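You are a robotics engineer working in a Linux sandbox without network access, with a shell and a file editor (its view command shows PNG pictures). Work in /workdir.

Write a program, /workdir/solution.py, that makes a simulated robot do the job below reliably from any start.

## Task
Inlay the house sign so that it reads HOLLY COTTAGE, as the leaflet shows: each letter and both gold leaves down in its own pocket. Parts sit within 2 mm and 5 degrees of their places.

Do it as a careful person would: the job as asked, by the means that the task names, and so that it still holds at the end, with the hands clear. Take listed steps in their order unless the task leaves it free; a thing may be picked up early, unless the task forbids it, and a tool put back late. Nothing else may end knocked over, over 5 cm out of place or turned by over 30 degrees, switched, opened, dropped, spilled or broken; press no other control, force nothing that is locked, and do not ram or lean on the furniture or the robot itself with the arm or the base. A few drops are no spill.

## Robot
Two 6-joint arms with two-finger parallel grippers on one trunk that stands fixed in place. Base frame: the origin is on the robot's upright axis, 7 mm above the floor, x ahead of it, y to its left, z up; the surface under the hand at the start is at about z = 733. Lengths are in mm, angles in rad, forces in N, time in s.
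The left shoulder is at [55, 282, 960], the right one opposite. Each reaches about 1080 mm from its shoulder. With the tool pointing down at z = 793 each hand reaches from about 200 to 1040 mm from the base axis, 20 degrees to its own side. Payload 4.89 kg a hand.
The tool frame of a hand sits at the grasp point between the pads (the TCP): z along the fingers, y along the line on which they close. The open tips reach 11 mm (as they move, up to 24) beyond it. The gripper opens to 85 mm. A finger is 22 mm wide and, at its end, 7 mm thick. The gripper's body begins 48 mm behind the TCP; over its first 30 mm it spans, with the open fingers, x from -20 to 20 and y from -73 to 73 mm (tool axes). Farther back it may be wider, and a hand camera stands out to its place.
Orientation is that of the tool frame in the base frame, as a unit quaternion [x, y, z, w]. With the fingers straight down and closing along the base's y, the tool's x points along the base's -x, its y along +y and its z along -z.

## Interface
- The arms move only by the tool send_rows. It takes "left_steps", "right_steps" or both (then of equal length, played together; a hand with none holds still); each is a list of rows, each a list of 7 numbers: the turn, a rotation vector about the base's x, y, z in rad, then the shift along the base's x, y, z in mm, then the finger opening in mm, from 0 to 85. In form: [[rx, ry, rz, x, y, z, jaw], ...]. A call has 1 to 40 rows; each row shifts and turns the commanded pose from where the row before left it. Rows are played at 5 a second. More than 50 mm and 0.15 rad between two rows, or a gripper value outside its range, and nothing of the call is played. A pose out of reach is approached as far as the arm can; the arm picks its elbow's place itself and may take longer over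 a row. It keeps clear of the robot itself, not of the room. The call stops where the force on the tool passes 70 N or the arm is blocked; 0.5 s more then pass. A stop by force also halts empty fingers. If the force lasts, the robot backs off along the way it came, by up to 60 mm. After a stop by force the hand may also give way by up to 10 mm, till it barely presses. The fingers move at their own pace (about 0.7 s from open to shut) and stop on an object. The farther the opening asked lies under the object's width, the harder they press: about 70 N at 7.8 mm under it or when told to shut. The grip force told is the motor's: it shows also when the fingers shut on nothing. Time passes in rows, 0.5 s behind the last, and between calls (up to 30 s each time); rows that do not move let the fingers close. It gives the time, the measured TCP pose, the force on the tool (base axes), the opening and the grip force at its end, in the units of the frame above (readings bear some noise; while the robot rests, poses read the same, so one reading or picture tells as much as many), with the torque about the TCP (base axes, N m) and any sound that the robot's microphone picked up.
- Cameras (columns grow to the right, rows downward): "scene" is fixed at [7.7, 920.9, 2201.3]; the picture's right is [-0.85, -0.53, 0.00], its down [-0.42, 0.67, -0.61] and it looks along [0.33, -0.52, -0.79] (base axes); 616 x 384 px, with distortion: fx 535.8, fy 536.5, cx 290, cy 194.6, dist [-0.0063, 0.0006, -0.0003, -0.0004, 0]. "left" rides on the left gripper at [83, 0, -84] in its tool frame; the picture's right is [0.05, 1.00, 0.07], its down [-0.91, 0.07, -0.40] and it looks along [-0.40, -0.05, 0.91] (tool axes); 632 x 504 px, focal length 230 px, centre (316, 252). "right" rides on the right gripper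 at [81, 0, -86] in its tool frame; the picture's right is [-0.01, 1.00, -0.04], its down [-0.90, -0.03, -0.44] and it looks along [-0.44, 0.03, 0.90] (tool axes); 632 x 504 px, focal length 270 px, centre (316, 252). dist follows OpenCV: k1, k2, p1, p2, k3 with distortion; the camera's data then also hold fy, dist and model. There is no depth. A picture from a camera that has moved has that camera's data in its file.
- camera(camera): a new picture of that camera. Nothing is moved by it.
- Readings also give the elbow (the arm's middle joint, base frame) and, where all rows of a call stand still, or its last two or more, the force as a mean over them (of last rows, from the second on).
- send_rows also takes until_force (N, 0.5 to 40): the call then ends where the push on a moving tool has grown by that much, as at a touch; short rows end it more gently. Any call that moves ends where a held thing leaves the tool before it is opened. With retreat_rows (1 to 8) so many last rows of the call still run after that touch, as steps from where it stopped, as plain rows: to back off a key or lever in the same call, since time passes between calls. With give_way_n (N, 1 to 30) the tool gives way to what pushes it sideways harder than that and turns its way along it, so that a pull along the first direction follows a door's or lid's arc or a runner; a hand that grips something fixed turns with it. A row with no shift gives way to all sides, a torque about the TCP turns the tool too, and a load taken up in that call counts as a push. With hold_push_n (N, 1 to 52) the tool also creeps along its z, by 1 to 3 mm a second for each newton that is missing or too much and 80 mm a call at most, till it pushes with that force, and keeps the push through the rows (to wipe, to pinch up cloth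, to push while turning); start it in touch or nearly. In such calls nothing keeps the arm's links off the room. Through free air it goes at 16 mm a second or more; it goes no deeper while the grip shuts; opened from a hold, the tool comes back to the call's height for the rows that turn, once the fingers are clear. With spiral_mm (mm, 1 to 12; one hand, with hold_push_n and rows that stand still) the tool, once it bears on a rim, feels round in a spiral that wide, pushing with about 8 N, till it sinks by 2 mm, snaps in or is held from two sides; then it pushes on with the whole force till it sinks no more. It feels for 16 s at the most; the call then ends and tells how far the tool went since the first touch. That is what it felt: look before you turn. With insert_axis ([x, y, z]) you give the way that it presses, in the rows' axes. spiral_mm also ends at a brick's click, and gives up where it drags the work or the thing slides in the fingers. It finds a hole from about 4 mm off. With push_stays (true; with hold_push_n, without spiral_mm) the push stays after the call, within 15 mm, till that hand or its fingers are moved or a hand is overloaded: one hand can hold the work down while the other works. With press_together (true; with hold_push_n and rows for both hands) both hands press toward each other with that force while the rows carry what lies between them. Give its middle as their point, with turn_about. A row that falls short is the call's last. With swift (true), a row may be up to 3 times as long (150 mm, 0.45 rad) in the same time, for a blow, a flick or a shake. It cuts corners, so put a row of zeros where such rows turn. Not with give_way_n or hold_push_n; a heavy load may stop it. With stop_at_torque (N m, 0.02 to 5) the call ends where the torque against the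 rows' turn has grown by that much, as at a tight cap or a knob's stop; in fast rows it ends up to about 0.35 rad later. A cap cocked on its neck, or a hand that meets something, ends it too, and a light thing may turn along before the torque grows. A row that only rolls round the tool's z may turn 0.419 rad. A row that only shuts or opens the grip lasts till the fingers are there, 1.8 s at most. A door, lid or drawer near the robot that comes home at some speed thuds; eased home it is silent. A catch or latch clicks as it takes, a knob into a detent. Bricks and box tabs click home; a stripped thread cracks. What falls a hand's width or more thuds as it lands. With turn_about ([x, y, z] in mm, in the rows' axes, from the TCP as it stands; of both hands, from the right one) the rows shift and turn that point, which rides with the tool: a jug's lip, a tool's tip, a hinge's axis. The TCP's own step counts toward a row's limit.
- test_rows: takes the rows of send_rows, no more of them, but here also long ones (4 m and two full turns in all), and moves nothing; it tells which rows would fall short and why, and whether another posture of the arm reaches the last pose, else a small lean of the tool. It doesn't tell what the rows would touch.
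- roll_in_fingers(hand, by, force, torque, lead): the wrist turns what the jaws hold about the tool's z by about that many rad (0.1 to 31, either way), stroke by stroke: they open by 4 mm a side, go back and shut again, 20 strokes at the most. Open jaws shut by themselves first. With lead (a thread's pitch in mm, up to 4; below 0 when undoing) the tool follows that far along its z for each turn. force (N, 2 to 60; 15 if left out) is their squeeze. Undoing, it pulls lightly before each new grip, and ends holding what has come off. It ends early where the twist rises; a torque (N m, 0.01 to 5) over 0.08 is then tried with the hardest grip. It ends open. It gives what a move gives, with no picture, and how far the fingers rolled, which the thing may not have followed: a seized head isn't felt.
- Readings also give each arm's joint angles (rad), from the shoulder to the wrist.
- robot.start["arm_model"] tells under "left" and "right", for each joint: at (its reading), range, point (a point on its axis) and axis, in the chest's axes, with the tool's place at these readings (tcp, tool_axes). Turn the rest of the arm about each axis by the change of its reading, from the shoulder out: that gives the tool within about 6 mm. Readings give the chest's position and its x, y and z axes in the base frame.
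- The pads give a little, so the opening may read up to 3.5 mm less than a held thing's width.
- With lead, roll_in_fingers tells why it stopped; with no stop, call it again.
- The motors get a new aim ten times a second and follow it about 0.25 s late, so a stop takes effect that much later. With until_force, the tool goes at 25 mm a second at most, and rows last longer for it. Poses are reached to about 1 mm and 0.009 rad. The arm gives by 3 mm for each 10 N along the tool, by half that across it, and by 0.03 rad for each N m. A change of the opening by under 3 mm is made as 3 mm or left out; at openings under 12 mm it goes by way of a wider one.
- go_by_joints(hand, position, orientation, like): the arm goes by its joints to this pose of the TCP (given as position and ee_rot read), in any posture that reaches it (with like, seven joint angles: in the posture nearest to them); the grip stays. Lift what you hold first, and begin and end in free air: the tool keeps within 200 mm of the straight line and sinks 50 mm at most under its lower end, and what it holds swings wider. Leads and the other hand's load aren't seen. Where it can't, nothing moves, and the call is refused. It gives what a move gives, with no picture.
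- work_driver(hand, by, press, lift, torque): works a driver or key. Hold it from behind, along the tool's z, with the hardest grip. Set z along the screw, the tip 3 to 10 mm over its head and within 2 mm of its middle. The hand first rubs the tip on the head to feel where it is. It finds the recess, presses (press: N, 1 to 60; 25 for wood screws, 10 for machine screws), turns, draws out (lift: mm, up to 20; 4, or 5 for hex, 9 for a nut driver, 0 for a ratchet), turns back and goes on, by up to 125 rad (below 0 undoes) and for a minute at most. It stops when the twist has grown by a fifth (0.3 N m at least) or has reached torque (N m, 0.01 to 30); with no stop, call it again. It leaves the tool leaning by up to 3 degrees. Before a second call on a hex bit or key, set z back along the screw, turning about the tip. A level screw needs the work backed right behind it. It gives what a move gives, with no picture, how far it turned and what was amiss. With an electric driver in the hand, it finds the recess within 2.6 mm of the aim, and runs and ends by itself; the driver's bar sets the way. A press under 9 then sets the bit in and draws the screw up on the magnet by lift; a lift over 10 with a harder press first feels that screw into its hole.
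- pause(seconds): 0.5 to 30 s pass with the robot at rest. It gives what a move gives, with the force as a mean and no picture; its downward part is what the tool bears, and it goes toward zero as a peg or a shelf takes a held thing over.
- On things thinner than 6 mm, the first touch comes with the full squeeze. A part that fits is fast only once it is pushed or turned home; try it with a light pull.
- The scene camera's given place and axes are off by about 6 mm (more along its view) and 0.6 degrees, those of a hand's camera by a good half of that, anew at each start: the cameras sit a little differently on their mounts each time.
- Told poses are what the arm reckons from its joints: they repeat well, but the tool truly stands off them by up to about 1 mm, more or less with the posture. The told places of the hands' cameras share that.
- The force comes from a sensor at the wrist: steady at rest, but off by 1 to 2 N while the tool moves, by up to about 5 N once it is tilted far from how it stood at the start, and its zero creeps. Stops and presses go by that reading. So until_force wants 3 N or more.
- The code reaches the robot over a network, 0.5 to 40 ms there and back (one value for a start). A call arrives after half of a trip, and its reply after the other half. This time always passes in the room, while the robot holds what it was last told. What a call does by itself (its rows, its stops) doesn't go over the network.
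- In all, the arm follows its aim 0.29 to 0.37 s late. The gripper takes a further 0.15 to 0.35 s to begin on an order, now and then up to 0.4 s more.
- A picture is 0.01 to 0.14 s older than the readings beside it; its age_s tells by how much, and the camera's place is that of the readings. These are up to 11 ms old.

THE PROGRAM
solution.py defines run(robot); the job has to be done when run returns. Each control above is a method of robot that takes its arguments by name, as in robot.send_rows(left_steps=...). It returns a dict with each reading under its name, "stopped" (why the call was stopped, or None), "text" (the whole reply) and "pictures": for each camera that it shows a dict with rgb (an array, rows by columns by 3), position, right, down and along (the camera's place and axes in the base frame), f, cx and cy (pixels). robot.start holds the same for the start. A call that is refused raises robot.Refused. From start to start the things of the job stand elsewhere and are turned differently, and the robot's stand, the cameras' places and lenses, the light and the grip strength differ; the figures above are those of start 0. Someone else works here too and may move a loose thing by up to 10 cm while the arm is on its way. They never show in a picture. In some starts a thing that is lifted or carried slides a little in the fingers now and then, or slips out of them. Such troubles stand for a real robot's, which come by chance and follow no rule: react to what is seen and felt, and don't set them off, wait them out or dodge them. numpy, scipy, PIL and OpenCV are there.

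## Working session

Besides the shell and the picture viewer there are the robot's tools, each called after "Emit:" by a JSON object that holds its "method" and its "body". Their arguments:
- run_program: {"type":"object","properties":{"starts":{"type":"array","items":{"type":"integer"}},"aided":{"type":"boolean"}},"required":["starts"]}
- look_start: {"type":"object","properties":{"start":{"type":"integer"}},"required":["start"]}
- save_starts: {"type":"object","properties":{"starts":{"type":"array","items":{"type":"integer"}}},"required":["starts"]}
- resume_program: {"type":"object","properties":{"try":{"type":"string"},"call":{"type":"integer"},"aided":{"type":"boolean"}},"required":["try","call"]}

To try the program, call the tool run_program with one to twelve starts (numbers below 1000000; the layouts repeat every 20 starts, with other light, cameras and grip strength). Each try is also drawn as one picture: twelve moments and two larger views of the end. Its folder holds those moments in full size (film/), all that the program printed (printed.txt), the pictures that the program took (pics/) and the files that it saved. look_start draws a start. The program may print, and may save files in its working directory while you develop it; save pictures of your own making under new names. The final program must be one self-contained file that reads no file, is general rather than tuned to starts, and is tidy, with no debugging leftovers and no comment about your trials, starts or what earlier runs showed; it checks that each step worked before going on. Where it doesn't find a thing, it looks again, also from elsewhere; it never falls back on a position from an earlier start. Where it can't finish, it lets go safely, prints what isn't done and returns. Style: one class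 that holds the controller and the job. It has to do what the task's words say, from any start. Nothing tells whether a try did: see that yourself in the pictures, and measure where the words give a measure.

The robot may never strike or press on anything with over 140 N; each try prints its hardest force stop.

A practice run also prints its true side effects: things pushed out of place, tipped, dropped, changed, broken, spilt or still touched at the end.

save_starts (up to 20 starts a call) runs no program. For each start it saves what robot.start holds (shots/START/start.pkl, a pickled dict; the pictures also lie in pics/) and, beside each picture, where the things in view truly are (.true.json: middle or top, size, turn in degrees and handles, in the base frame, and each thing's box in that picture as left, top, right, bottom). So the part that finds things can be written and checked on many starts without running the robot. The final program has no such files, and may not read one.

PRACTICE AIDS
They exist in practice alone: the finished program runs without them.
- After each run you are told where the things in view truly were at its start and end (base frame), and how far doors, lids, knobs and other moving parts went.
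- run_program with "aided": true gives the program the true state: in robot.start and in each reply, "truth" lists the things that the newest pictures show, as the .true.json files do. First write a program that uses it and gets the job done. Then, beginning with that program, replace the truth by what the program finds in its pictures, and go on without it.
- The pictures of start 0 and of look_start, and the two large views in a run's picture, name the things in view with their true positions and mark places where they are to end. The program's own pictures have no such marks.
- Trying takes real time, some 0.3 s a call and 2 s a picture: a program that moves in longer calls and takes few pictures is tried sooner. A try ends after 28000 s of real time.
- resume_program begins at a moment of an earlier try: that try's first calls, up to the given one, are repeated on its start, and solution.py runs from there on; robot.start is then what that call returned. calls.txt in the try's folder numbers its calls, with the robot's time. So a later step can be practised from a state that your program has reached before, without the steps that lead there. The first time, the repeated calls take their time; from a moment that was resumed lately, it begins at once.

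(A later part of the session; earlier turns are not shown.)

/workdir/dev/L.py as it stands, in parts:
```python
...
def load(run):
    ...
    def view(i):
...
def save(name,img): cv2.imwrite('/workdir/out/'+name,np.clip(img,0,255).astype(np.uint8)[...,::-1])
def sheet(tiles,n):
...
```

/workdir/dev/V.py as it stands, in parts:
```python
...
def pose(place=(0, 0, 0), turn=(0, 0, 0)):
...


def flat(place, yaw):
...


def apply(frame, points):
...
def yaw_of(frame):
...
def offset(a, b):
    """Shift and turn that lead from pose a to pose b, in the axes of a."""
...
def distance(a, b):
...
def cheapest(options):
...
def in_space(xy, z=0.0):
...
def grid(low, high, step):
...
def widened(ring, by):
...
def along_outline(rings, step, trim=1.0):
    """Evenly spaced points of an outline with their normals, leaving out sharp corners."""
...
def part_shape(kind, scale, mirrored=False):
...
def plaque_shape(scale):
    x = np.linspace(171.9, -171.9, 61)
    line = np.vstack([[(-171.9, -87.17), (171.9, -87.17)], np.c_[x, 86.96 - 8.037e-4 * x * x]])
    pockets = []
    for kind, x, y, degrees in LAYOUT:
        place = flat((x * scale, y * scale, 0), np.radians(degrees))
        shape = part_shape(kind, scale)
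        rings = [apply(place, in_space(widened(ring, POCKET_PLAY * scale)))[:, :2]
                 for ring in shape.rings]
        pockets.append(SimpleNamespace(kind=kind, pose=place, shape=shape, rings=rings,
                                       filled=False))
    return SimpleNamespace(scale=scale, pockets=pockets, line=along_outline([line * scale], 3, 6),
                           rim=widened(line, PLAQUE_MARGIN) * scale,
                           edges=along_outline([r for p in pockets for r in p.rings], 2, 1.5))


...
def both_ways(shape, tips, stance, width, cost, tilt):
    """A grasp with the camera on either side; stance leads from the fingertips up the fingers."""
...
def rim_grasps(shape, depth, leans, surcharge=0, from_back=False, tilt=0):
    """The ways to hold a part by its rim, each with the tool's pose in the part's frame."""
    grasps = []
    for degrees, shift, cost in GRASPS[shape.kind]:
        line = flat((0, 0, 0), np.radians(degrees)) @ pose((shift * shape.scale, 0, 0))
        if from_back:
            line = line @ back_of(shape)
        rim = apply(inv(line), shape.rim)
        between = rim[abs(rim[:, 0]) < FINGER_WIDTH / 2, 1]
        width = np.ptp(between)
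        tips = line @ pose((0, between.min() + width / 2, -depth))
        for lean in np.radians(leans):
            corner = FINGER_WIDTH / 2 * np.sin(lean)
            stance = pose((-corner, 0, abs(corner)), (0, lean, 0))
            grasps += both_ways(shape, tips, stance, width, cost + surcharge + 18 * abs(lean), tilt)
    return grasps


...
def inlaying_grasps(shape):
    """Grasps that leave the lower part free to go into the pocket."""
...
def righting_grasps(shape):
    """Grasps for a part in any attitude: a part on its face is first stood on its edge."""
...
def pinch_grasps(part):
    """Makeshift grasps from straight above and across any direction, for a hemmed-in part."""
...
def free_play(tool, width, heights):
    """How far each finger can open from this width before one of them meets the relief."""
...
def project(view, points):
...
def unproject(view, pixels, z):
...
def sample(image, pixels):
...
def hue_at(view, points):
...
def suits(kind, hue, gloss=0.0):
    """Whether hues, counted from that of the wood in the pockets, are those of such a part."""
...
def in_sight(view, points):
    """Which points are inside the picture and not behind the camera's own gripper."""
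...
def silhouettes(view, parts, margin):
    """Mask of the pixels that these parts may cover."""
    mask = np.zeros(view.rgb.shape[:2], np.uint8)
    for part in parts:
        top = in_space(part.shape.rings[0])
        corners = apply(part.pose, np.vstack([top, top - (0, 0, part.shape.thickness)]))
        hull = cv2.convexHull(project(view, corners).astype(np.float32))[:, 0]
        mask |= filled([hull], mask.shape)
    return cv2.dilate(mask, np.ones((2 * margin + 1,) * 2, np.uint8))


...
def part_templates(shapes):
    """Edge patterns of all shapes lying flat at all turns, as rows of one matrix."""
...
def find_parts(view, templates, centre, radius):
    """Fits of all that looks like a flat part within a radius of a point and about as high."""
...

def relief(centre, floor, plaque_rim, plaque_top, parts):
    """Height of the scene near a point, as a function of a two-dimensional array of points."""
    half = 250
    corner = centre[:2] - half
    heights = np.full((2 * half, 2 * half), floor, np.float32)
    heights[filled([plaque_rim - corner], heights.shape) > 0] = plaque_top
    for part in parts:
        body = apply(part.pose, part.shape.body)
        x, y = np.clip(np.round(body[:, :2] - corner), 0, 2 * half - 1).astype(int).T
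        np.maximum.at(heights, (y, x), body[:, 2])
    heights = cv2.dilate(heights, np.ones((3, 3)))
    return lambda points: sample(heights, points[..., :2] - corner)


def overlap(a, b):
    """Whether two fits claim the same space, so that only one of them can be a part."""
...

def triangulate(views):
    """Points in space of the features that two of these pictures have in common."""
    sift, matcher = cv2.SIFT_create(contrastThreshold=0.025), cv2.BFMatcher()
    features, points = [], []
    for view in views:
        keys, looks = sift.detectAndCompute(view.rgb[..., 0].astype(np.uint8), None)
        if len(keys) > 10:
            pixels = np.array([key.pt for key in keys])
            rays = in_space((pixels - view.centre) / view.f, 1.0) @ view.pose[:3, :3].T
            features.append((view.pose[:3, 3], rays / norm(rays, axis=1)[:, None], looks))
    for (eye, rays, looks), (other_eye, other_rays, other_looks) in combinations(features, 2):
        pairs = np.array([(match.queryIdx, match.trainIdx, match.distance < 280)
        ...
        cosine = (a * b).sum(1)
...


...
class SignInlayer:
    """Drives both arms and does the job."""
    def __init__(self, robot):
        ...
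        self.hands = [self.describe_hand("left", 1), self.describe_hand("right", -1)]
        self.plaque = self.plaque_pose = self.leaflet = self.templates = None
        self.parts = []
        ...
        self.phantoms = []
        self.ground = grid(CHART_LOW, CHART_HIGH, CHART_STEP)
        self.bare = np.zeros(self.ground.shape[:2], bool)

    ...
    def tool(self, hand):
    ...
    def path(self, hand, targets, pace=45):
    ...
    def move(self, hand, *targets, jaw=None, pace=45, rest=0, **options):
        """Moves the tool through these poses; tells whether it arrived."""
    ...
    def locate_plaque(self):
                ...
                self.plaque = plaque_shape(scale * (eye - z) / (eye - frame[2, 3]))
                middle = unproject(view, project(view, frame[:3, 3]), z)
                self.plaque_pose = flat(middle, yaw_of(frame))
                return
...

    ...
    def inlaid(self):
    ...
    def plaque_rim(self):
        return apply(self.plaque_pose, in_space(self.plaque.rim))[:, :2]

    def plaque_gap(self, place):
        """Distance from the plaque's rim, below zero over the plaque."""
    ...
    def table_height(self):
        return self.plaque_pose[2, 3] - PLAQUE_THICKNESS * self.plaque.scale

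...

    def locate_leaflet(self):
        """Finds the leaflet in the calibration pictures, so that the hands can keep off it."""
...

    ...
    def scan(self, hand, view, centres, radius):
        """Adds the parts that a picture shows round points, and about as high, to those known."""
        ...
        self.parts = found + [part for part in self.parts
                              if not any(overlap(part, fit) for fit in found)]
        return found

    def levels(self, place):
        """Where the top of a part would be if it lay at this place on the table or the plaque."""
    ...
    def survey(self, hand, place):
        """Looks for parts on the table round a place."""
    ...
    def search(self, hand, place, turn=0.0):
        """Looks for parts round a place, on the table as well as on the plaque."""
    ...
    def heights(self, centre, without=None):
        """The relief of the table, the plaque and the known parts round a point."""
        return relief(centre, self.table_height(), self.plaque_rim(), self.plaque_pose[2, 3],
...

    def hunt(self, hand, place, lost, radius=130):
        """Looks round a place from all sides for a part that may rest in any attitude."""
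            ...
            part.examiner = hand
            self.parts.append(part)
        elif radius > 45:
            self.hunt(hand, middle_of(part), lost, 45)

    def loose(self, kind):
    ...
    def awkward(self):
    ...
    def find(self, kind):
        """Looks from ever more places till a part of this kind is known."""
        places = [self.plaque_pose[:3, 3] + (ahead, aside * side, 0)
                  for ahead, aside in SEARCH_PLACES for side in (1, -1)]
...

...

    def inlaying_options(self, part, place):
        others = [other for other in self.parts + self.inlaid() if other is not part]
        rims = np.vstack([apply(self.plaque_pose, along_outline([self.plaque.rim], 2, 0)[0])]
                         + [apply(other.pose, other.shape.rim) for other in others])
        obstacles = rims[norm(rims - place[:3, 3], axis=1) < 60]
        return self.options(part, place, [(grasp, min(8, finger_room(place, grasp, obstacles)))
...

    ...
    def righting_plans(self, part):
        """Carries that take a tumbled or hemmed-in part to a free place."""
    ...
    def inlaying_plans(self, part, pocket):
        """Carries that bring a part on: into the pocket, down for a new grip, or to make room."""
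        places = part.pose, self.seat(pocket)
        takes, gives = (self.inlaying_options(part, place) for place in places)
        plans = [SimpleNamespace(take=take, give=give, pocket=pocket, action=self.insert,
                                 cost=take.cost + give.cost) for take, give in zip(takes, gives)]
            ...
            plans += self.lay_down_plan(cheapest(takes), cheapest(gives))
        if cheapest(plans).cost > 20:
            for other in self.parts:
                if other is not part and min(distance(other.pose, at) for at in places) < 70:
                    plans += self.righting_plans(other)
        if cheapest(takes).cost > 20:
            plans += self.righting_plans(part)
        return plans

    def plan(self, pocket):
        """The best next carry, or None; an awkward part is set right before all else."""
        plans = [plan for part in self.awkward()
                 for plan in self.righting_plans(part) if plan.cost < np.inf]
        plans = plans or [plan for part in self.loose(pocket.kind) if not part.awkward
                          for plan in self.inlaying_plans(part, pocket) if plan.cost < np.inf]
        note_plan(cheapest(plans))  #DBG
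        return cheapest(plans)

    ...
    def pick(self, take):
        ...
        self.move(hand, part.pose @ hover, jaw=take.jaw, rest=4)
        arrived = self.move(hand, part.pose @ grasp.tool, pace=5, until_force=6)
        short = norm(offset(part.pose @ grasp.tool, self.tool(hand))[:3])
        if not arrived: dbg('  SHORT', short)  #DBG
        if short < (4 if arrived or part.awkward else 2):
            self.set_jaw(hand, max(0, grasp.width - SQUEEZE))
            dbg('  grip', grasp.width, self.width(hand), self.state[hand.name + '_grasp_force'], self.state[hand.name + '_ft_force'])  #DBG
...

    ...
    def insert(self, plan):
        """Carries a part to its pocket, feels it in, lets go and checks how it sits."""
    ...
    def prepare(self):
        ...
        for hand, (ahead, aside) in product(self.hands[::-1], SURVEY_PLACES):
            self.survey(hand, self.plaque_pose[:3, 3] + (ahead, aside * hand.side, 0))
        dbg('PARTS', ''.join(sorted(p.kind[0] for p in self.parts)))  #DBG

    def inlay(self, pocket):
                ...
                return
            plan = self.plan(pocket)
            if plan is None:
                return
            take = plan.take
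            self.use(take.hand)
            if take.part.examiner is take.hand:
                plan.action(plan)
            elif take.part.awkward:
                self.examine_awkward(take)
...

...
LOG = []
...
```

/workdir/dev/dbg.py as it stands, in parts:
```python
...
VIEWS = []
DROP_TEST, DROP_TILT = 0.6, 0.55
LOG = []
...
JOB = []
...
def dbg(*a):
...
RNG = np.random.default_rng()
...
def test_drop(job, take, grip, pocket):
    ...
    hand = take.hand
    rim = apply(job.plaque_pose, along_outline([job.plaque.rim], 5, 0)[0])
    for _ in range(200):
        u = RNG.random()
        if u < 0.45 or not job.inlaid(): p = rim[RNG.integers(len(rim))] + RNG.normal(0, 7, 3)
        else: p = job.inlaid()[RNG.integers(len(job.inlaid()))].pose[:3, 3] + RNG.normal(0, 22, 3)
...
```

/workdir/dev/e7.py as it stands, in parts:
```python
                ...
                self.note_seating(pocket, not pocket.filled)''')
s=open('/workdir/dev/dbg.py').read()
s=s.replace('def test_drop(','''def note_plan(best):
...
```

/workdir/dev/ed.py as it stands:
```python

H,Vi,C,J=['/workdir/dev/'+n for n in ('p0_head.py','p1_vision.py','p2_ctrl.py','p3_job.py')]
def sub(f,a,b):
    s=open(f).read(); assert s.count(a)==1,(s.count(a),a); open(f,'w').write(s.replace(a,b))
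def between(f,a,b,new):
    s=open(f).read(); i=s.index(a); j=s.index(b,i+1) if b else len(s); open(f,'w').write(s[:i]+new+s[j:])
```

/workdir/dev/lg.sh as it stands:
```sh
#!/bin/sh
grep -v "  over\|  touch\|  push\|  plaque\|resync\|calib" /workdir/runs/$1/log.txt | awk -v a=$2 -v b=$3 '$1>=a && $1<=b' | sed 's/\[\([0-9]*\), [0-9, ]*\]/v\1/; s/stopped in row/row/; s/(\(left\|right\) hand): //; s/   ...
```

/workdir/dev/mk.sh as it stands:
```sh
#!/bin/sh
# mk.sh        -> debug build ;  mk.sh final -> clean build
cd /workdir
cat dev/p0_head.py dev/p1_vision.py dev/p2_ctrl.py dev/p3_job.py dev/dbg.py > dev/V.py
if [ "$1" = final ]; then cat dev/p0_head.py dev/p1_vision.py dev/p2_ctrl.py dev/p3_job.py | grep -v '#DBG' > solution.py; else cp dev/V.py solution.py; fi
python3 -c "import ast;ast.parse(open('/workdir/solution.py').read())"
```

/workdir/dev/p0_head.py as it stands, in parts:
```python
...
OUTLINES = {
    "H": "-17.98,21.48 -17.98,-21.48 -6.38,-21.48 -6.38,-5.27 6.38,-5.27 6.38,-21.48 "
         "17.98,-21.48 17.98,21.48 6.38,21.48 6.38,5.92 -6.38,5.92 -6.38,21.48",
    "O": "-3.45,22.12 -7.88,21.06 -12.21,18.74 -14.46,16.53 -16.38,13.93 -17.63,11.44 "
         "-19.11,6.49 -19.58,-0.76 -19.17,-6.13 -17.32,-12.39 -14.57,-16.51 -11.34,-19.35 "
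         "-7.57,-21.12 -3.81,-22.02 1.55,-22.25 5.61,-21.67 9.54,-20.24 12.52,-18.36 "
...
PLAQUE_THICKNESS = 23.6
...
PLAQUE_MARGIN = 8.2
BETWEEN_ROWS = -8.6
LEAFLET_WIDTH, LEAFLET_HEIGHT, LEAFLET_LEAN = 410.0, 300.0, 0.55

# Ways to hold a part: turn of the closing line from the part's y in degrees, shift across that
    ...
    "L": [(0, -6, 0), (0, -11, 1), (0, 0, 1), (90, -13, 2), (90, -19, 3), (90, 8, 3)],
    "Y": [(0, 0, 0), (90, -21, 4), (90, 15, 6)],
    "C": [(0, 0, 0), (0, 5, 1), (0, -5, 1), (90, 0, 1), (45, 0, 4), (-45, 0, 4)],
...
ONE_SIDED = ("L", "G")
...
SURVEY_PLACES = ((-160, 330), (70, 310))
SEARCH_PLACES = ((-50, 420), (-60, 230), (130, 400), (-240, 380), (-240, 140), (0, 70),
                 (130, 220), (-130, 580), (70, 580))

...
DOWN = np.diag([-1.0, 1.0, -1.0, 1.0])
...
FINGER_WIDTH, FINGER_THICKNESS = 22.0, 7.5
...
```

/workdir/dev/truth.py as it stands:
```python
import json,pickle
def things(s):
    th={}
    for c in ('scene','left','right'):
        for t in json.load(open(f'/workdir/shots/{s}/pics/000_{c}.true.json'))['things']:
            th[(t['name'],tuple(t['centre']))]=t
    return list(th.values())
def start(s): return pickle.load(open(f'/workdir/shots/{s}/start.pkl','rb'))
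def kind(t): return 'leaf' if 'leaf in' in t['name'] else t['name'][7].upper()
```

```bash
cd /workdir/dev; cat t_sv2.py; cat > t_why.py <<'E'
from L import *
R=load(sys.argv[1]); s=R.scale
T=part_templates([part_shape(k,s) for k in OUTLINES]+[part_shape(k,s,True) for k in ONE_SIDED]); tiles=[]
for a in sys.argv[2:]:
    i,p=a.split(':'); v=R.view(int(i)); p=np.r_[np.array(p.split(','),float),v.plaque_pose[2,3]-(23.6-16.07)*s+3]
    print(a,'pix',project(v,p).round(),in_sight(v,p[None]))
    for f in sorted(find_parts(v,T,p,15),key=lambda f:-f.quality)[:2]:
        hue=hue_at(v,apply(f.pose,f.shape.face))-R.wood[v.hand]
        print('   ',f.kind,f.pose[:3,3].round(),round(f.quality,2),round(float(f.match),2),hue,suits(f.kind,hue))
    c=project(v,p); tiles.append(cv2.resize(cv2.getRectSubPix(v.rgb.astype(np.uint8),(100,100),(float(c[0]),float(c[1]))),None,fx=3,fy=3,interpolation=cv2.INTER_CUBIC))
save('a.png',sheet(tiles,len(tiles)))
E
python3 t_why.py 020_start147 15:484,-340 15:518,-218 73:484,-340 73:518,-218 91:518,-218 91:484,-340
```

```text
from L import *
import re,time
from multiprocessing import Pool
def one(run):
    s=int(run.split('start')[1]); R=load(run); J=SignInlayer(SimpleNamespace(start=start(s))); JOB[:]=[J]
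    J.plaque=plaque_shape(R.scale); J.leaflet=SimpleNamespace(**R.leaflet) if getattr(R,'leaflet',None) else None
    for h in J.hands: h.wood=R.wood[h.name]; h.table=R.table[h.name]
    J.templates=part_templates([part_shape(k,R.scale) for k in OUTLINES]+[part_shape(k,R.scale,True) for k in ONE_SIDED])
    ids=[int(l.split()[2]) for l in open(f'/workdir/runs/{run}/log.txt') if ' scan ' in l][:4]; t=time.time()
    TT=[(kind(x),np.array(x['centre'][:2])) for x in things(s) if 'inlay' in x['name']]; tr=[]; fa=[]
    for i,(ahead,aside) in zip(ids,SURVEY_PLACES*2):
        v=R.view(i); v.n=i; J.plaque_pose=v.plaque_pose; h=J.hands[v.hand=='right']
        J.scan(h,v,J.levels(v.plaque_pose[:3,3]+(ahead,aside*h.side,0))[:1],290)
    for f in J.parts:
        ok=any(k==f.kind and norm(p-f.pose[:2,3])<15 for k,p in TT)
        (tr if ok else fa).append((round(float(f.quality+.2*f.match),2),f.kind,f.awkward,*f.pose[:2,3].round().astype(int).tolist()))
    return f'{run} t{time.time()-t:.0f} true {len(tr)}/{len(TT)} min {min(tr)[:2]} false {fa}'
if __name__=='__main__':
    for o in Pool(2).map(one,[r.split('/')[-1] for r in sorted(glob.glob('/workdir/runs/01[23]_*'))]): print(o)
15:484,-340 pix [ 356. -102.] [False]
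15:518,-218 pix [561. -74.] [False]
73:484,-340 pix [454. -11.] [False]
73:518,-218 pix [689. -22.] [False]
91:518,-218 pix [319. 368.] [False]
91:484,-340 pix [375. 275.] [ True]
    Y [ 484. -341.  763.] 0.94 0.82 [-0.22  0.55] True
```

View /workdir/out/a.png

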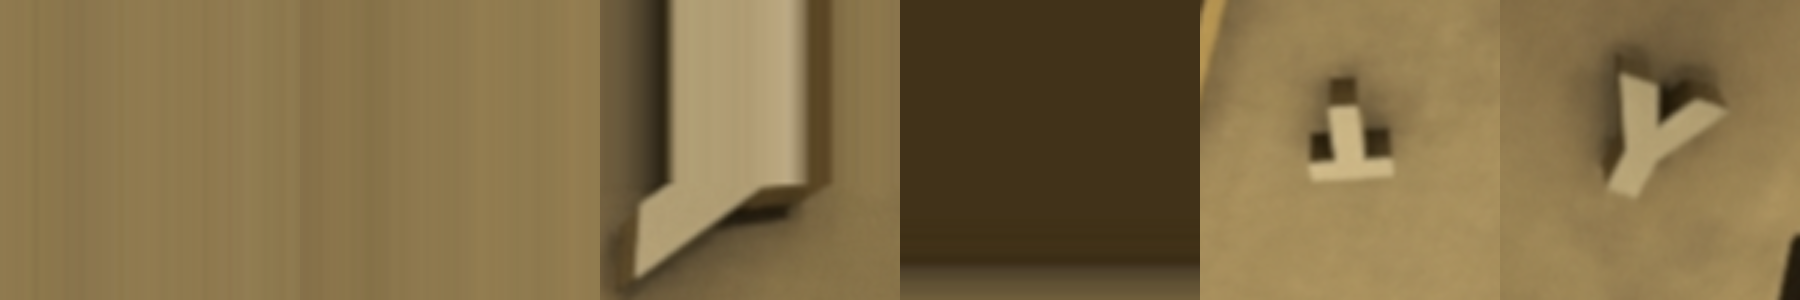

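```bash
cd /workdir/dev; cat > /tmp/c.py <<'E'
import sys; sys.path.insert(0,'/workdir/dev')
from L import *
rows=[]
def add(tag,m,f,cy,cx):
    tilt=np.degrees(np.arctan2(-m[0,2],m[2,2])); half=np.degrees(np.arctan(cy/f))
    rows.append((round(tilt-half,1),round(tilt,1),round(half,1),round(np.degrees(np.arctan(cx/f))),round(f),m[:3,3].round().tolist(),tag))
for s in range(40):
    J=SignInlayer(SimpleNamespace(start=start(s)))
    for h in J.hands: p=J.state['pictures'][h.name]; add(f'{s}{h.name[0]}',h.mount,p['f'],p['cy'],p['cx'])
for r in glob.glob('/workdir/runs/0[12][5690]_start[12]??'):
    d=pickle.load(open(r+'/log.pkl','rb'))
    for n in ('left','right'):
        v=next(v for v in d['views'] if v['hand']==n); add(r[-3:]+n[0],inv(v['tool'])@v['told'],v['f'],v['centre'][1],v['centre'][0])
rows.sort()
for r in rows[:3]+rows[10:-10:14]+rows[-8:]: print(*r)
R=load('020_start147')
for i in (15,16,73,91,25,26): v=R.views[i]; print(i,v['hand'],v['pose'][:3,3].round(),v['tool'][:3,3].round(),round(yaw_of(v['tool']@DOWN),2))
E
python3 /tmp/c.py; grep -n "scan 1[2-7]" /workdir/runs/020_start147/log.txt | head -5 | cut -c1-100
```

```text
-27.3 20.6 47.9 54 227 [84.0, -3.0, -81.0] 144l
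-27.0 21.1 48.2 54 225 [79.0, 1.0, -84.0] 147l
-26.5 21.1 47.6 54 230 [79.0, -5.0, -84.0] 6l
-24.0 23.2 47.2 54 234 [77.0, -5.0, -83.0] 38r
-22.5 23.7 46.2 53 242 [77.0, 2.0, -81.0] 27r
-21.2 26.9 48.1 54 226 [84.0, -1.0, -85.0] 33l
-20.0 25.2 45.1 52 250 [82.0, -3.0, -81.0] 148l
-19.0 23.2 42.2 49 278 [86.0, 2.0, -85.0] 2l
-17.8 25.9 43.7 50 263 [86.0, -5.0, -86.0] 112r
-16.9 29.4 46.4 53 240 [78.0, -4.0, -81.0] 14r
-15.4 27.8 43.2 50 268 [83.0, 4.0, -79.0] 211l
-14.1 28.9 43.1 50 270 [84.0, 4.0, -83.0] 32l
-13.7 28.0 41.7 48 283 [81.0, -3.0, -81.0] 24r
-13.4 28.4 41.8 48 282 [78.0, 2.0, -82.0] 32r
-13.3 28.6 41.9 48 280 [77.0, 2.0, -85.0] 213l
-13.1 28.8 41.9 48 281 [82.0, 0.0, -84.0] 3l
-12.9 30.2 43.1 50 270 [77.0, -3.0, -83.0] 14l
-12.6 29.2 41.9 48 281 [82.0, -1.0, -84.0] 36r
-12.2 29.9 42.0 48 280 [82.0, 4.0, -79.0] 7r
15 right [ 588. -381. 1008.] [ 671. -393.  922.] -0.18
16 right [ 817. -364. 1008.] [ 901. -369.  922.] -0.1
73 right [ 516. -430.  968.] [ 597. -452.  882.] -0.31
91 right [ 549. -463.  970.] [ 535. -380.  883.] 1.69
25 right [ 698. -208.  968.] [ 781. -194.  882.] 0.13
26 right [ 741. -222.  969.] [ 695. -152.  882.] 2.12
9:   99   scan 15 C(582,-340,21|0.97,0.90) O(705,-243,19|0.95,0.90) L(684,-406,18|0.98,0.86) leaf(71
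10:  103   scan 16 
11:  113   scan 17 O(571,324,13|0.97,0.93) T(560,222,14|0.95,0.84) E(735,183,18|0.96,0.81) L(758,339
```

```bash
cd /workdir/dev; cat > /tmp/e.py <<'E'
import sys; sys.path.insert(0,'/workdir/dev')
from ed import *
sub(H,'''BETWEEN_ROWS = -8.6
''','''BETWEEN_ROWS = -8.6
LEDGE_HEIGHT = 11.5
''')
sub(H,'(90, -21, 4), (90, 15, 6)','(90, -18, 4), (90, 15, 6)')
sub(H,'''(0, 70),
                 (130, 220), (-130, 580), (70, 580))''','''(0, 70),
                 (130, 220), (-350, 300), (-130, 580), (70, 580))''')
sub(Vi,'''    return SimpleNamespace(scale=scale, pockets=pockets, line=along_outline([line * scale], 3, 6),
                           rim=widened(line, PLAQUE_MARGIN) * scale,
''','''    return SimpleNamespace(scale=scale, pockets=pockets, line=along_outline([line * scale], 3, 6),
                           rings=[widened(line, PLAQUE_MARGIN) * scale],
                           thickness=PLAQUE_THICKNESS * scale,
''')
sub(Vi,'''def relief(centre, floor, plaque_rim, plaque_top, parts):''','''def relief(centre, floor, plaque_rim, plaque_top, solids):''')
sub(Vi,'''    for part in parts:
        body = apply(part.pose, part.shape.body)
        x, y = np.clip(np.round(body[:, :2] - corner), 0, 2 * half - 1).astype(int).T
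        np.maximum.at(heights, (y, x), body[:, 2])
''','''    x, y = np.clip(np.round(solids[:, :2] - corner), 0, 2 * half - 1).astype(int).T
    np.maximum.at(heights, (y, x), solids[:, 2])
''')
sub(Vi,'''def triangulate(views):''','''def find_ledges(view, ground, known):
    """The points of a grid that lie on a tray's raised edge: light beside its wide, dark floor."""
    pixels = project(view, ground)
    free = in_sight(view, ground) & (sample(silhouettes(view, known, 2), pixels) == 0)
    free = cv2.erode(free.astype(np.uint8), None) > 0
    light = np.log(sample(view.rgb, pixels)[..., :2].mean(2) + 10)
    disc = cv2.getStructuringElement(cv2.MORPH_ELLIPSE, (15, 15))
    floor = cv2.morphologyEx(np.where(free, light, 9), cv2.MORPH_CLOSE, disc)
    return ground[free & (light > cv2.erode(floor, disc) + 0.4)]


def triangulate(views):''')
sub(C,'in_space(self.plaque.rim))[:, :2]','in_space(self.plaque.rings[0]))[:, :2]')
sub(C,'self.plaque_pose[2, 3] - PLAQUE_THICKNESS * self.plaque.scale','self.plaque_pose[2, 3] - self.plaque.thickness')
sub(C,'''        self.ground = grid(''','''        self.ledges = np.zeros((0, 3))
        self.ground = grid(''')
sub(C,'self.plaque = self.plaque_pose = self.leaflet = self.templates = None','self.plaque = self.plaque_pose = self.middle = self.leaflet = self.templates = None')
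sub(C,'''                middle = unproject(view, project(view, frame[:3, 3]), z)
                self.plaque_pose = flat(middle, yaw_of(frame))''','''                self.middle = unproject(view, project(view, frame[:3, 3]), z)
                self.plaque_pose = flat(self.middle, yaw_of(frame))''')
sub(C,'''        places = [self.plaque_pose[:3, 3] + (ahead, aside * side, 0)''','''        places = [self.middle + (ahead, aside * side, 0)''')
sub(J,'self.survey(hand, self.plaque_pose[:3, 3] + (ahead','self.survey(hand, self.middle + (ahead')
sub(C,'''    def locate_leaflet(self):''','''    def chart_ledges(self, view, centre, radius):
        """Notes where a picture shows the trays' edges round a point."""
        ground = in_space(grid(centre[:2] - radius, centre[:2] + radius, 1.0),
                          self.table_height() + LEDGE_HEIGHT)
        known = [SimpleNamespace(shape=self.plaque, pose=self.plaque_pose), *self.parts]
        near = (abs(self.ledges - centre)[:, :2] < radius).all(1) & in_sight(view, self.ledges)
        self.ledges = np.vstack([self.ledges[~near], find_ledges(view, ground, known)])

    def locate_leaflet(self):''')
sub(C,'''                              if not any(overlap(part, fit) for fit in found)]
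''','''                              if not any(overlap(part, fit) for fit in found)]
        self.chart_ledges(view, centres[0], radius)
''')
between(C,'''        """The relief of the table, the plaque''','''    def hunt(''','''        """The relief of the table, the trays, the plaque and the known parts round a point."""
        bodies = [apply(part.pose, part.shape.body)
                  for part in self.parts + self.inlaid() if part is not without]
        return relief(centre, self.table_height(), self.plaque_rim(), self.plaque_pose[2, 3],
                      np.vstack([self.ledges, *bodies]))

''')
sub(C,'''            self.parts.append(part)
        elif radius > 45:''','''            self.parts.append(part)
            self.chart_ledges(views[0], centre, 120)
        elif radius > 45:''')
between(J,'''        rims = np.vstack([apply(self.plaque_pose, along_outline''','''        obstacles = rims''','''        rims = [apply(other.pose, other.shape.rim) for other in others]
        rims.append(apply(self.plaque_pose, along_outline(self.plaque.rings, 2, 0)[0]))
        if place[2, 3] - part.shape.thickness < self.table_height() + 3:
            rims.append(self.ledges)
        rims = np.vstack(rims)
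''')
sub(J,'''        """The best next carry, or None; an awkward part is set right before all else."""
        plans = [plan for part in self.awkward()
                 for plan in self.righting_plans(part) if plan.cost < np.inf]
        plans = plans or [plan for part in self.loose(pocket.kind) if not part.awkward
                          for plan in self.inlaying_plans(part, pocket) if plan.cost < np.inf]
''','''        """The best next carry, or None.  Awkward parts and those on the plaque come first."""
        plans = [plan for part in self.awkward()
                 for plan in self.righting_plans(part) if plan.cost < np.inf]
        parts = [part for part in self.loose(pocket.kind) if not part.awkward]
        for choice in ([part for part in parts if self.plaque_gap(part.pose[:3, 3]) < 0], parts):
            plans = plans or [plan for part in choice
                              for plan in self.inlaying_plans(part, pocket) if plan.cost < np.inf]
''')
sub('/workdir/dev/dbg.py','along_outline([job.plaque.rim], 5, 0)','along_outline(job.plaque.rings, 5, 0)')
E
python3 /tmp/e.py; sh mk.sh; grep -n "plaque.rim\b" p?_*.py; cat > t_ledge.py <<'E'
from L import *
import time
tiles=[]
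for a in sys.argv[1:]:
    run,i=a.split(':'); R=load(run); J=SignInlayer(SimpleNamespace(start=start(0))); JOB[:]=[J]
    J.plaque=plaque_shape(R.scale); J.leaflet=SimpleNamespace(**R.leaflet)
    for h in J.hands: h.wood=R.wood[h.name]; h.table=R.table[h.name]
    J.templates=part_templates([part_shape(k,R.scale) for k in OUTLINES])
    v=R.view(int(i)); v.n=i; J.plaque_pose=v.plaque_pose; h=J.hands[v.hand=='right']
    c=J.levels(v.pose[:3,3]-25*v.tool[:3,0])[0]
    J.scan(h,v,[c],135)
    img=v.rgb.copy()*min(2.0,110/v.rgb.mean()); p=project(v,J.ledges).round().astype(int); img[p[::2,1],p[::2,0]]=(0,255,255)
    tiles.append(img[:330,96:536])
save('a.png',sheet(tiles,4))
E
for r in 019_start200 019_start203 019_start205 019_start210 019_start211 019_start213 019_start217 020_start141; do grep " scan" ../runs/$r/log.txt | sed -n 7p | awk -v r=$r '{printf "%s:%s ", r, $3}'; done > /tmp/ids; python3 t_ledge.py 016_start118:76 020_start147:95 020_start144:17 019_start206:60 $(cat /tmp/ids)
```

```text
p1_vision.py:465:        rings = [plaque.rim] + [ring for pocket in plaque.pockets for ring in pocket.rings]
p1_vision.py:757:def relief(centre, floor, plaque_rim, plaque_top, solids):
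p1_vision.py:762:    heights[filled([plaque_rim - corner], heights.shape) > 0] = plaque_top
p1_vision.py:790:def table_colour(view, plaque_rim, z):
p1_vision.py:792:    ring = np.vstack([along_outline([widened(plaque_rim, by)], 5)[0] for by in (30, 45)])
p2_ctrl.py:293:    def plaque_rim(self):
p2_ctrl.py:298:        return -cv2.pointPolygonTest(self.plaque_rim().astype(np.float32), tuple(place[:2]), True)
p2_ctrl.py:307:        colour = table_colour(view, self.plaque_rim(), self.table_height())
p2_ctrl.py:415:        return relief(centre, self.table_height(), self.plaque_rim(), self.plaque_pose[2, 3],
p3_job.py:47:        around = filled([(widened(self.plaque_rim(), 60) - CHART_LOW) / CHART_STEP], room.shape)
```

View /workdir/out/a.png

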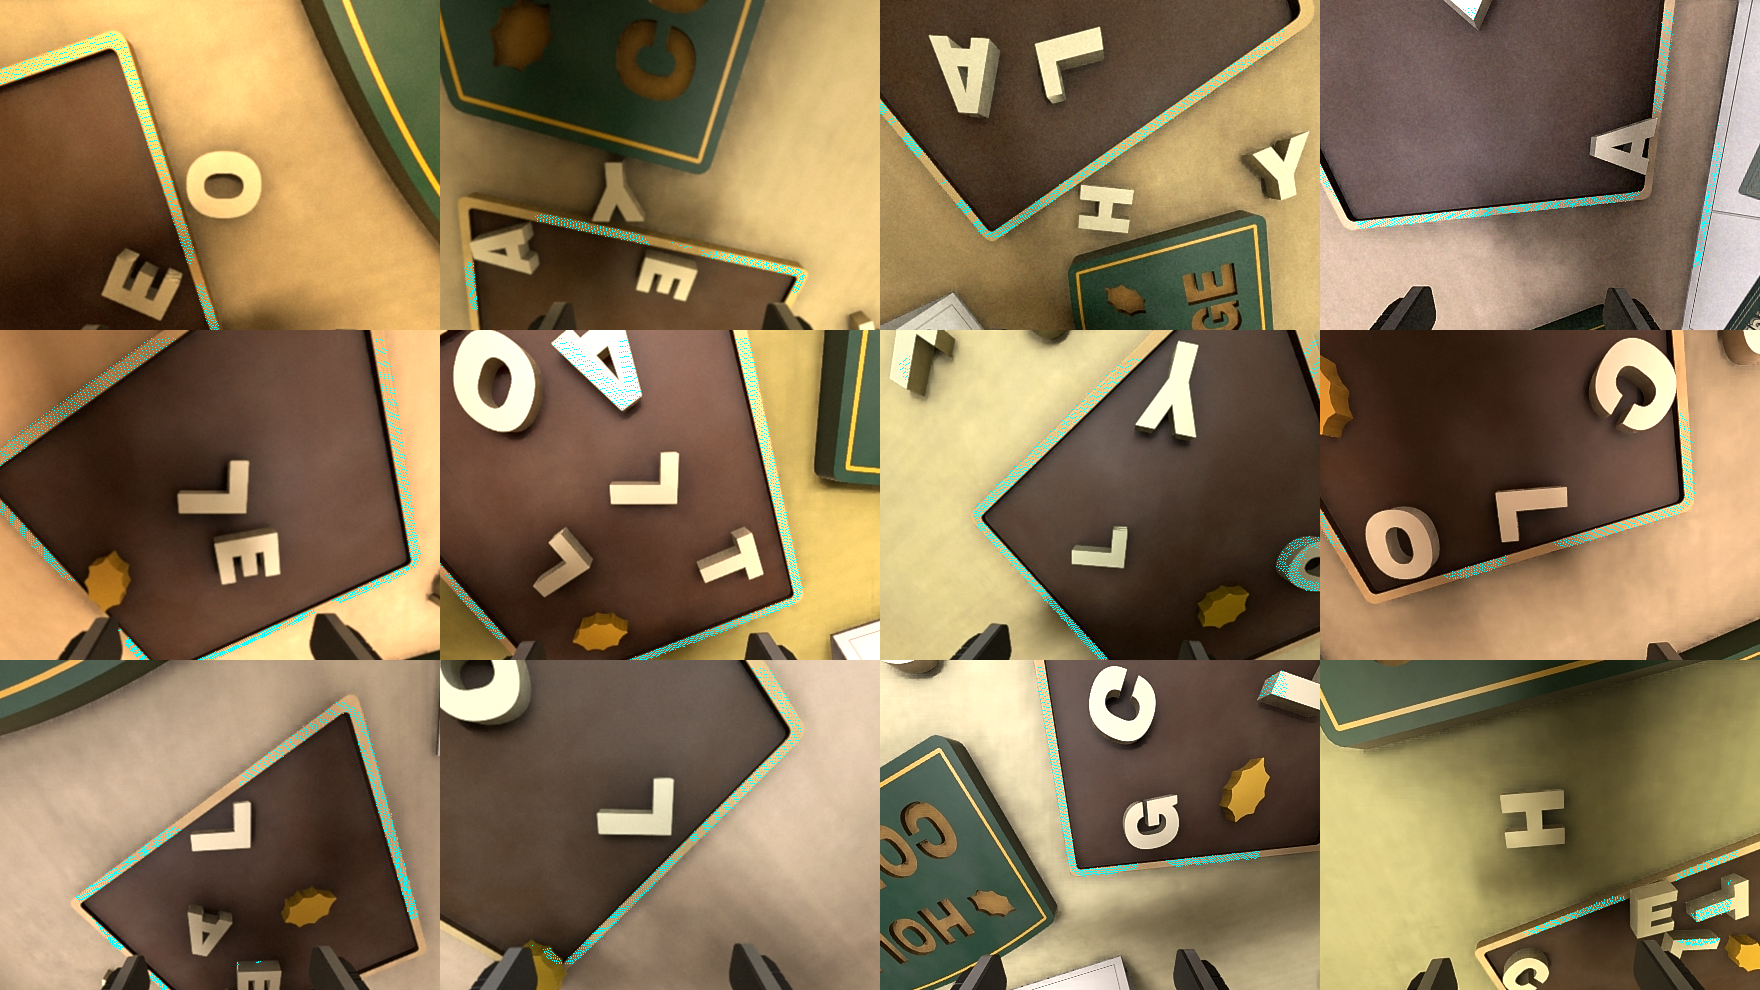

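```bash
cd /workdir/dev; cat > /tmp/e.py <<'E'
import sys; sys.path.insert(0,'/workdir/dev')
from ed import *
sub(Vi,'rings = [plaque.rim] + [ring','rings = plaque.rings + [ring')
sub(J,'''            plan = self.plan(pocket)
            if plan is None:
                return
''','''            plan = self.plan(pocket)
            if plan is None:
                # The guarded approach will show whether a tray's edge is really in the way.
                self.ledges = self.ledges[:0]
                plan = self.plan(pocket)
            if plan is None:
                return
''')
E
python3 /tmp/e.py; sh mk.sh; cat > t_ledge2.py <<'E'
from L import *
import re,time
from multiprocessing import Pool
from scipy.spatial import cKDTree
def mk(R,s):
    J=SignInlayer(SimpleNamespace(start=start(s%20))); JOB[:]=[J]
    J.plaque=plaque_shape(R.scale); J.leaflet=SimpleNamespace(**R.leaflet)
    for h in J.hands: h.wood=R.wood[h.name]; h.table=R.table[h.name]
    J.templates=part_templates([part_shape(k,R.scale) for k in OUTLINES]); J.bare=np.unpackbits(R.bare)[:J.bare.size].reshape(J.bare.shape)>0
    return J
def sc(J,R,i):
    v=R.view(int(i)); v.n=i; J.plaque_pose=v.plaque_pose; h=J.hands[v.hand=='right']
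    return J.scan(h,v,[J.levels(v.pose[:3,3]-25*v.tool[:3,0])[0]],135)
def one(run):
    R=load(run); J=mk(R,int(run.split('start')[1])); out=[]
    for l in [l for l in open(f'/workdir/runs/{run}/log.txt') if ' scan ' in l][4:]:
        if not re.search(r',1[2-7]\|',l): continue
        for f in sc(J,R,l.split()[2]):
            if f.pose[2,3]-f.shape.thickness<J.table_height()+3 and len(J.ledges):
                out.append((round(cKDTree(J.ledges[:,:2]).query(apply(f.pose,f.shape.rim)[:,:2])[0].min()),l.split()[2]+f.kind))
    return run+' '+str(len(out))+' '+str(sorted(out)[:5])
if __name__=='__main__':
    for run,i,k in (('016_start118',82,'O'),('020_start147',95,'Y'),('020_start144',17,'H')):
        R=load(run); J=mk(R,int(run[-3:])); sc(J,R,i)
        for p,f in zip(J.plaque.pockets,R.views[i]['filled']): p.filled=f
        t=time.time(); pl=J.plan(next(p for p in J.plaque.pockets if not p.filled)); print(LOG[-1],pl and pl.take.grasp.width,round(time.time()-t,1))
    for o in Pool(3).map(one,[r.split('/')[-1] for r in sorted(glob.glob('/workdir/runs/019_*')+glob.glob('/workdir/runs/015_*'))]): print(o)
E
python3 t_ledge2.py
```

```text
    0  plan right O [ 739. -205.] lay_down 5.67 tilt 2 rest 0 room 8 g 1.00 37.01249328609879 0.1
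    0  plan left E [733. 185.] lay_down 25.11 tilt 1 rest 0 room 14 g 0.00 37.14616340440657 1.6
    0  plan right H [ 671. -176.] insert 2.98 tilt 1 rest 0 room 4 g 1.00 31.261612702286463 0.0
015_start104 38 [(16, '77O'), (17, '76O'), (28, '36O'), (31, '109O'), (33, '14H')]
015_start107 25 [(4, '91O'), (4, '92O'), (44, '106T'), (45, '68T'), (56, '68Y')]
015_start109 16 [(9, '85A'), (22, '17H'), (23, '16H'), (31, '14H'), (32, '89G')]
015_start112 28 [(22, '60O'), (30, '16H'), (31, '14H'), (31, '17H'), (44, '60T')]
019_start200 7 [(19, '38O'), (48, '42T'), (63, '46G'), (65, '18G'), (69, '54G')]
019_start203 6 [(33, '38G'), (33, '50G'), (33, '54G'), (56, '14H'), (79, '14T')]
019_start205 9 [(8, '14H'), (29, '57T'), (29, '58T'), (35, '45G'), (35, '50G')]
019_start206 2 [(40, '18O'), (63, '64G')]
019_start210 8 [(26, '34G'), (27, '42G'), (27, '54G'), (31, '14T'), (31, '18T')]
019_start211 4 [(28, '30Y'), (82, '43T'), (403, '39T'), (529, '39O')]
019_start213 12 [(20, '32T'), (20, '48T'), (45, '32Y'), (55, '14H'), (69, '54A')]
019_start217 7 [(23, '20L'), (28, '20H'), (28, '21H'), (55, '37T'), (56, '49T')]
```

```bash
cd /workdir/dev; cat > /tmp/y.py <<'E'
import sys; sys.path.insert(0,'/workdir/dev')
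from t_ledge2 import *
R=load('020_start147'); J=mk(R,147); sc(J,R,95)
part=J.loose('Y')[0]; heights=J.heights(part.pose[:3,3],part)
for g in (righting_grasps(part.shape)+pinch_grasps(part))[::2]:
    r=free_play(part.pose@g.tool,g.width,heights)
    if r>2: print(g.tips[:3,3].round(1),round(np.degrees(yaw_of(g.tips))),round(g.width,1),round(g.cost,1),r)
E
python3 /tmp/y.py; sh lg.sh 020_start147 1113 2300 100 | grep -A3 "hunt" | grep "plan\|grip\|SHORT" | cut -d' ' -f2- | paste -sd' ' | sed 's/lay_down//g; s/rest 0//g; s/[0-9]* plan/\n/g' | cut -c1-140
```

```text
[ 0.1 13.  -6.9] 90 34.4 11.0 14
[ 0.1 13.  -6.9] 90 34.4 14.2 14
[ 0.1 13.  -6.9] 90 34.4 17.0 14
[ -5.5   5.6 -10.4] 68 31.4 51.8 14
[ -4.4  -2.4 -10.6] 68 29.3 54.8 14
[-5.3  5.5 -3.4] 68 31.4 58.8 14
[-4.4 -2.5 -3.6] 68 29.1 61.8 14
[ -2.1   3.6 -10.5] 83 29.9 51.5 14
[ -1.4  -3.5 -10.7] 83 22.2 53.1 14
[-2.1  3.5 -3.5] 83 29.7 58.4 14
[-0.9 10.4 -3.4] 83 34.0 63.0 14
[-1.9 -3.6 -3.6] 83 21.0 59.7 14
[  2.7  -3.3 -10.7] 98 22.8 53.2 3
[ 2.9  3.6 -3.6] 98 31.4 58.8 14
[ 1.9 -3.6 -3.7] 98 21.0 59.7 3

 right Y [780. 127.]  52.76 tilt 9  room 14 g 8.50 1176 grip 34.42 24.80 10.70 [-0.1, 1.1, 10.7] 
 left Y [779. 125.]  53.19 tilt 0 rest 1 room 14 g 55.40 1236 SHORT 7.53 
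 left Y [779. 125.]  54.10 tilt 0  room 14 g 6.00 1291 SHORT 3.29 1293 grip 34.42 24.30 0.60 [0.1, 0.4, 8.0] 
 left Y [787. 124.]  48.99 tilt 1  room 14 g 6.00 1344 SHORT 3.70 1346 grip 34.42 24.30 1.00 [-0.8, -0.1, 8.7] 
 right Y [790. 123.]  51.53 tilt 9  room 14 g 8.50 1405 grip 34.42 24.00 0.80 [-2.1, -0.1, 9.8] 
 right Y [790. 123.]  54.64 tilt 8  room 14 g 8.50 1459 grip 34.42 24.00 1.10 [-1.3, -1.3, 8.1] 
 left Y [792. 122.]  51.89 tilt 26  room 14 g 14.20 1519 SHORT 3.93 1520 grip 34.42 24.30 0.00 [0.3, -0.7, 2.0] 
 left Y [791. 120.]  58.69 tilt 0 rest 1 room 4 g 55.40 1574 SHORT 8.43 
 right Y [791. 121.]  59.27 tilt 8  room 14 g 8.50 1630 grip 34.42 24.00 0.60 [-0.5, -0.1, 8.0] 
 left Y [795. 120.]  54.00 tilt 2  room 14 g 6.00 1688 SHORT 4.31 
 left Y [795. 120.]  56.99 tilt 0 rest 2 room 8 g 56.00 1743 SHORT 7.67 
 left Y [795. 120.]  58.22 tilt 1  room 14 g 6.00 1793 SHORT 3.74 1794 grip 34.42 24.30 1.10 [-1.6, 0.5, 6.1] 
 left Y [800. 119.]  57.97 tilt 1  room 14 g 6.00 1853 grip 34.42 24.80 0.60 [-0.5, -0.5, 12.8] 
 left Y [804. 119.]  54.06 tilt 1  room 14 g 6.00 1908 SHORT 4.22 
 left Y [804. 119.]  57.94 tilt 1  room 14 g 6.00 1961 SHORT 4.26 
 left Y [804. 119.]  61.25 tilt 0 rest 1 room 4 g 55.40 2015 SHORT 8.58 
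 right Y [804. 119.]  61.48 tilt 16  room 14 g 11.00 2077 grip 34.42 24.30 1.10 [-0.8, -0.2, 9.5] 
 left Y [805. 119.]  65.62 tilt 0 rest 2 room 3 g 63.30 2143 grip 35.22 25.10 0.50 [-0.8, 1.0, 8.1] 
 left Y [808. 118.]  58.72 tilt 1  room 14 g 6.00 2201 SHORT 3.97 2207 grip 34.42 24.30 0.20 [-0.8, 0.5, 8.0] 
 left Y [813. 118.]  63.48 tilt 0  room 14 g 6.00 2263 grip 34.42 24.30 0.00 [-0.6, 0.2, 1.2] 
 right Y [823. 118.]  52.67 tilt 25  room 14 g 14.20
```

```bash
cd /workdir/dev; cat > /tmp/e.py <<'E'
import sys; sys.path.insert(0,'/workdir/dev')
from ed import *
sub(Vi,'''            grasps += both_ways(shape, tips, stance, width, cost + surcharge + 18 * abs(lean), tilt)
''','''            # A leaning finger reaches down with one corner only and may miss the widest place.
            x, y, z = apply(inv(stance), in_space(rim[:, :2], depth)).T
            missed = min(4, width - np.ptp(y[(abs(x) < FINGER_WIDTH / 2) & (z > 2.5)]))
            grasps += both_ways(shape, tips, stance, width,
                                cost + surcharge + 18 * abs(lean) + 5 * missed, tilt)
''')
sub(J,'''        arrived = self.move(hand, part.pose @ grasp.tool, pace=5, until_force=6)
        short = norm(offset(part.pose @ grasp.tool, self.tool(hand))[:3])
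        if not arrived: dbg('  SHORT', short)  #DBG
        if short < (4 if arrived or part.awkward else 2):
''','''        self.move(hand, part.pose @ grasp.tool, pace=5, until_force=6)
        short = offset(part.pose @ grasp.tool, self.tool(hand))
        dbg('  short' if not self.state['stopped'] else '  SHORT', short[:3])  #DBG
        if short[2] > -2.2 and norm(short[:3]) < 4:
''')
between(J,'''    def inlaying_options(self''','''        rims.append(apply(self.plaque_pose''','''    def inlaying_options(self, part, place, others):
        """The ways to hold a part at a place, with regard to what lies round it."""
        rims = [apply(other.pose, other.shape.rim) for other in others + self.inlaid()]
''')
sub(J,'''        takes, gives = (self.inlaying_options(part, place) for place in places)
''','''        others = [other for other in self.parts if other is not part]
        takes, gives = (self.inlaying_options(part, place, others) for place in places)
''')
sub(J,'''        if cheapest(plans).cost > 20:
            for other in self.parts:
                if other is not part and min(distance(other.pose, at) for at in places) < 70:
                    plans += self.righting_plans(other)
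''','''        if cheapest(plans).cost > 20:
            for place, options in zip(places, (takes, gives)):
                alone = cheapest(self.inlaying_options(part, place, []))
                for other in others:
                    if alone.cost < cheapest(options).cost - 3 and distance(other.pose, place) < 70:
                        plans += self.righting_plans(other)
''')
sub('/workdir/dev/dbg.py','DROP_TEST, DROP_TILT = 0.6, 0.55','DROP_TEST, DROP_TILT = 0.6, 0.3')
sub('/workdir/dev/dbg.py','''        if u < 0.45 or not job.inlaid(): p''','''        near = job.ledges[norm(job.ledges - job.plaque_pose[:3, 3], axis=1) < 280]
        if u > 0.55 and len(near): p = near[RNG.integers(len(near))]; p = p + 18 * (job.plaque_pose[:3, 3] - p) / norm(job.plaque_pose[:3, 3] - p) + RNG.normal(0, 8, 3)
        elif u < 0.3 or not job.inlaid(): p''')
E
python3 /tmp/e.py; sed -i 's/  over\\|/  over\\|  short\\|/' lg.sh; sh mk.sh; python3 - <<'E'
import sys; sys.path.insert(0,'/workdir/dev')
from L import *
for s in (.8,.86,1.0,1.1):
    for k in OUTLINES:
        sh=part_shape(k,s); g=inlaying_grasps(sh); righting_grasps(sh)
        if s==.86: print(k,[round(x.cost) for x in g[:36:2]])
E
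```

```text
H [0, 3, 3, 5, 5, 8, 8, 11, 11, 0, 3, 3, 5, 5, 8, 8, 11, 11]
O [0, 3, 3, 5, 5, 8, 8, 11, 11, 0, 3, 3, 5, 5, 8, 8, 11, 11]
L [0, 3, 3, 5, 5, 8, 8, 11, 11, 1, 4, 4, 6, 6, 9, 9, 12, 12]
Y [0, 3, 3, 5, 5, 8, 8, 11, 11, 4, 7, 5, 9, 9, 12, 12, 15, 15]
C [0, 3, 3, 5, 5, 8, 8, 11, 11, 1, 4, 4, 6, 6, 10, 9, 13, 12]
T [0, 3, 3, 5, 5, 8, 8, 11, 11, 1, 4, 4, 6, 6, 9, 9, 12, 12]
A [0, 3, 3, 5, 5, 8, 8, 11, 11, 8, 11, 11, 13, 13, 20, 16, 24, 19]
G [0, 3, 3, 5, 5, 8, 8, 11, 11, 1, 4, 4, 6, 6, 9, 9, 13, 12]
E [0, 3, 3, 5, 5, 8, 8, 11, 11, 1, 4, 4, 6, 6, 9, 9, 12, 12]
leaf [0, 3, 3, 5, 5, 9, 9, 12, 12, 0, 3, 3, 5, 5, 8, 8, 11, 11]
```

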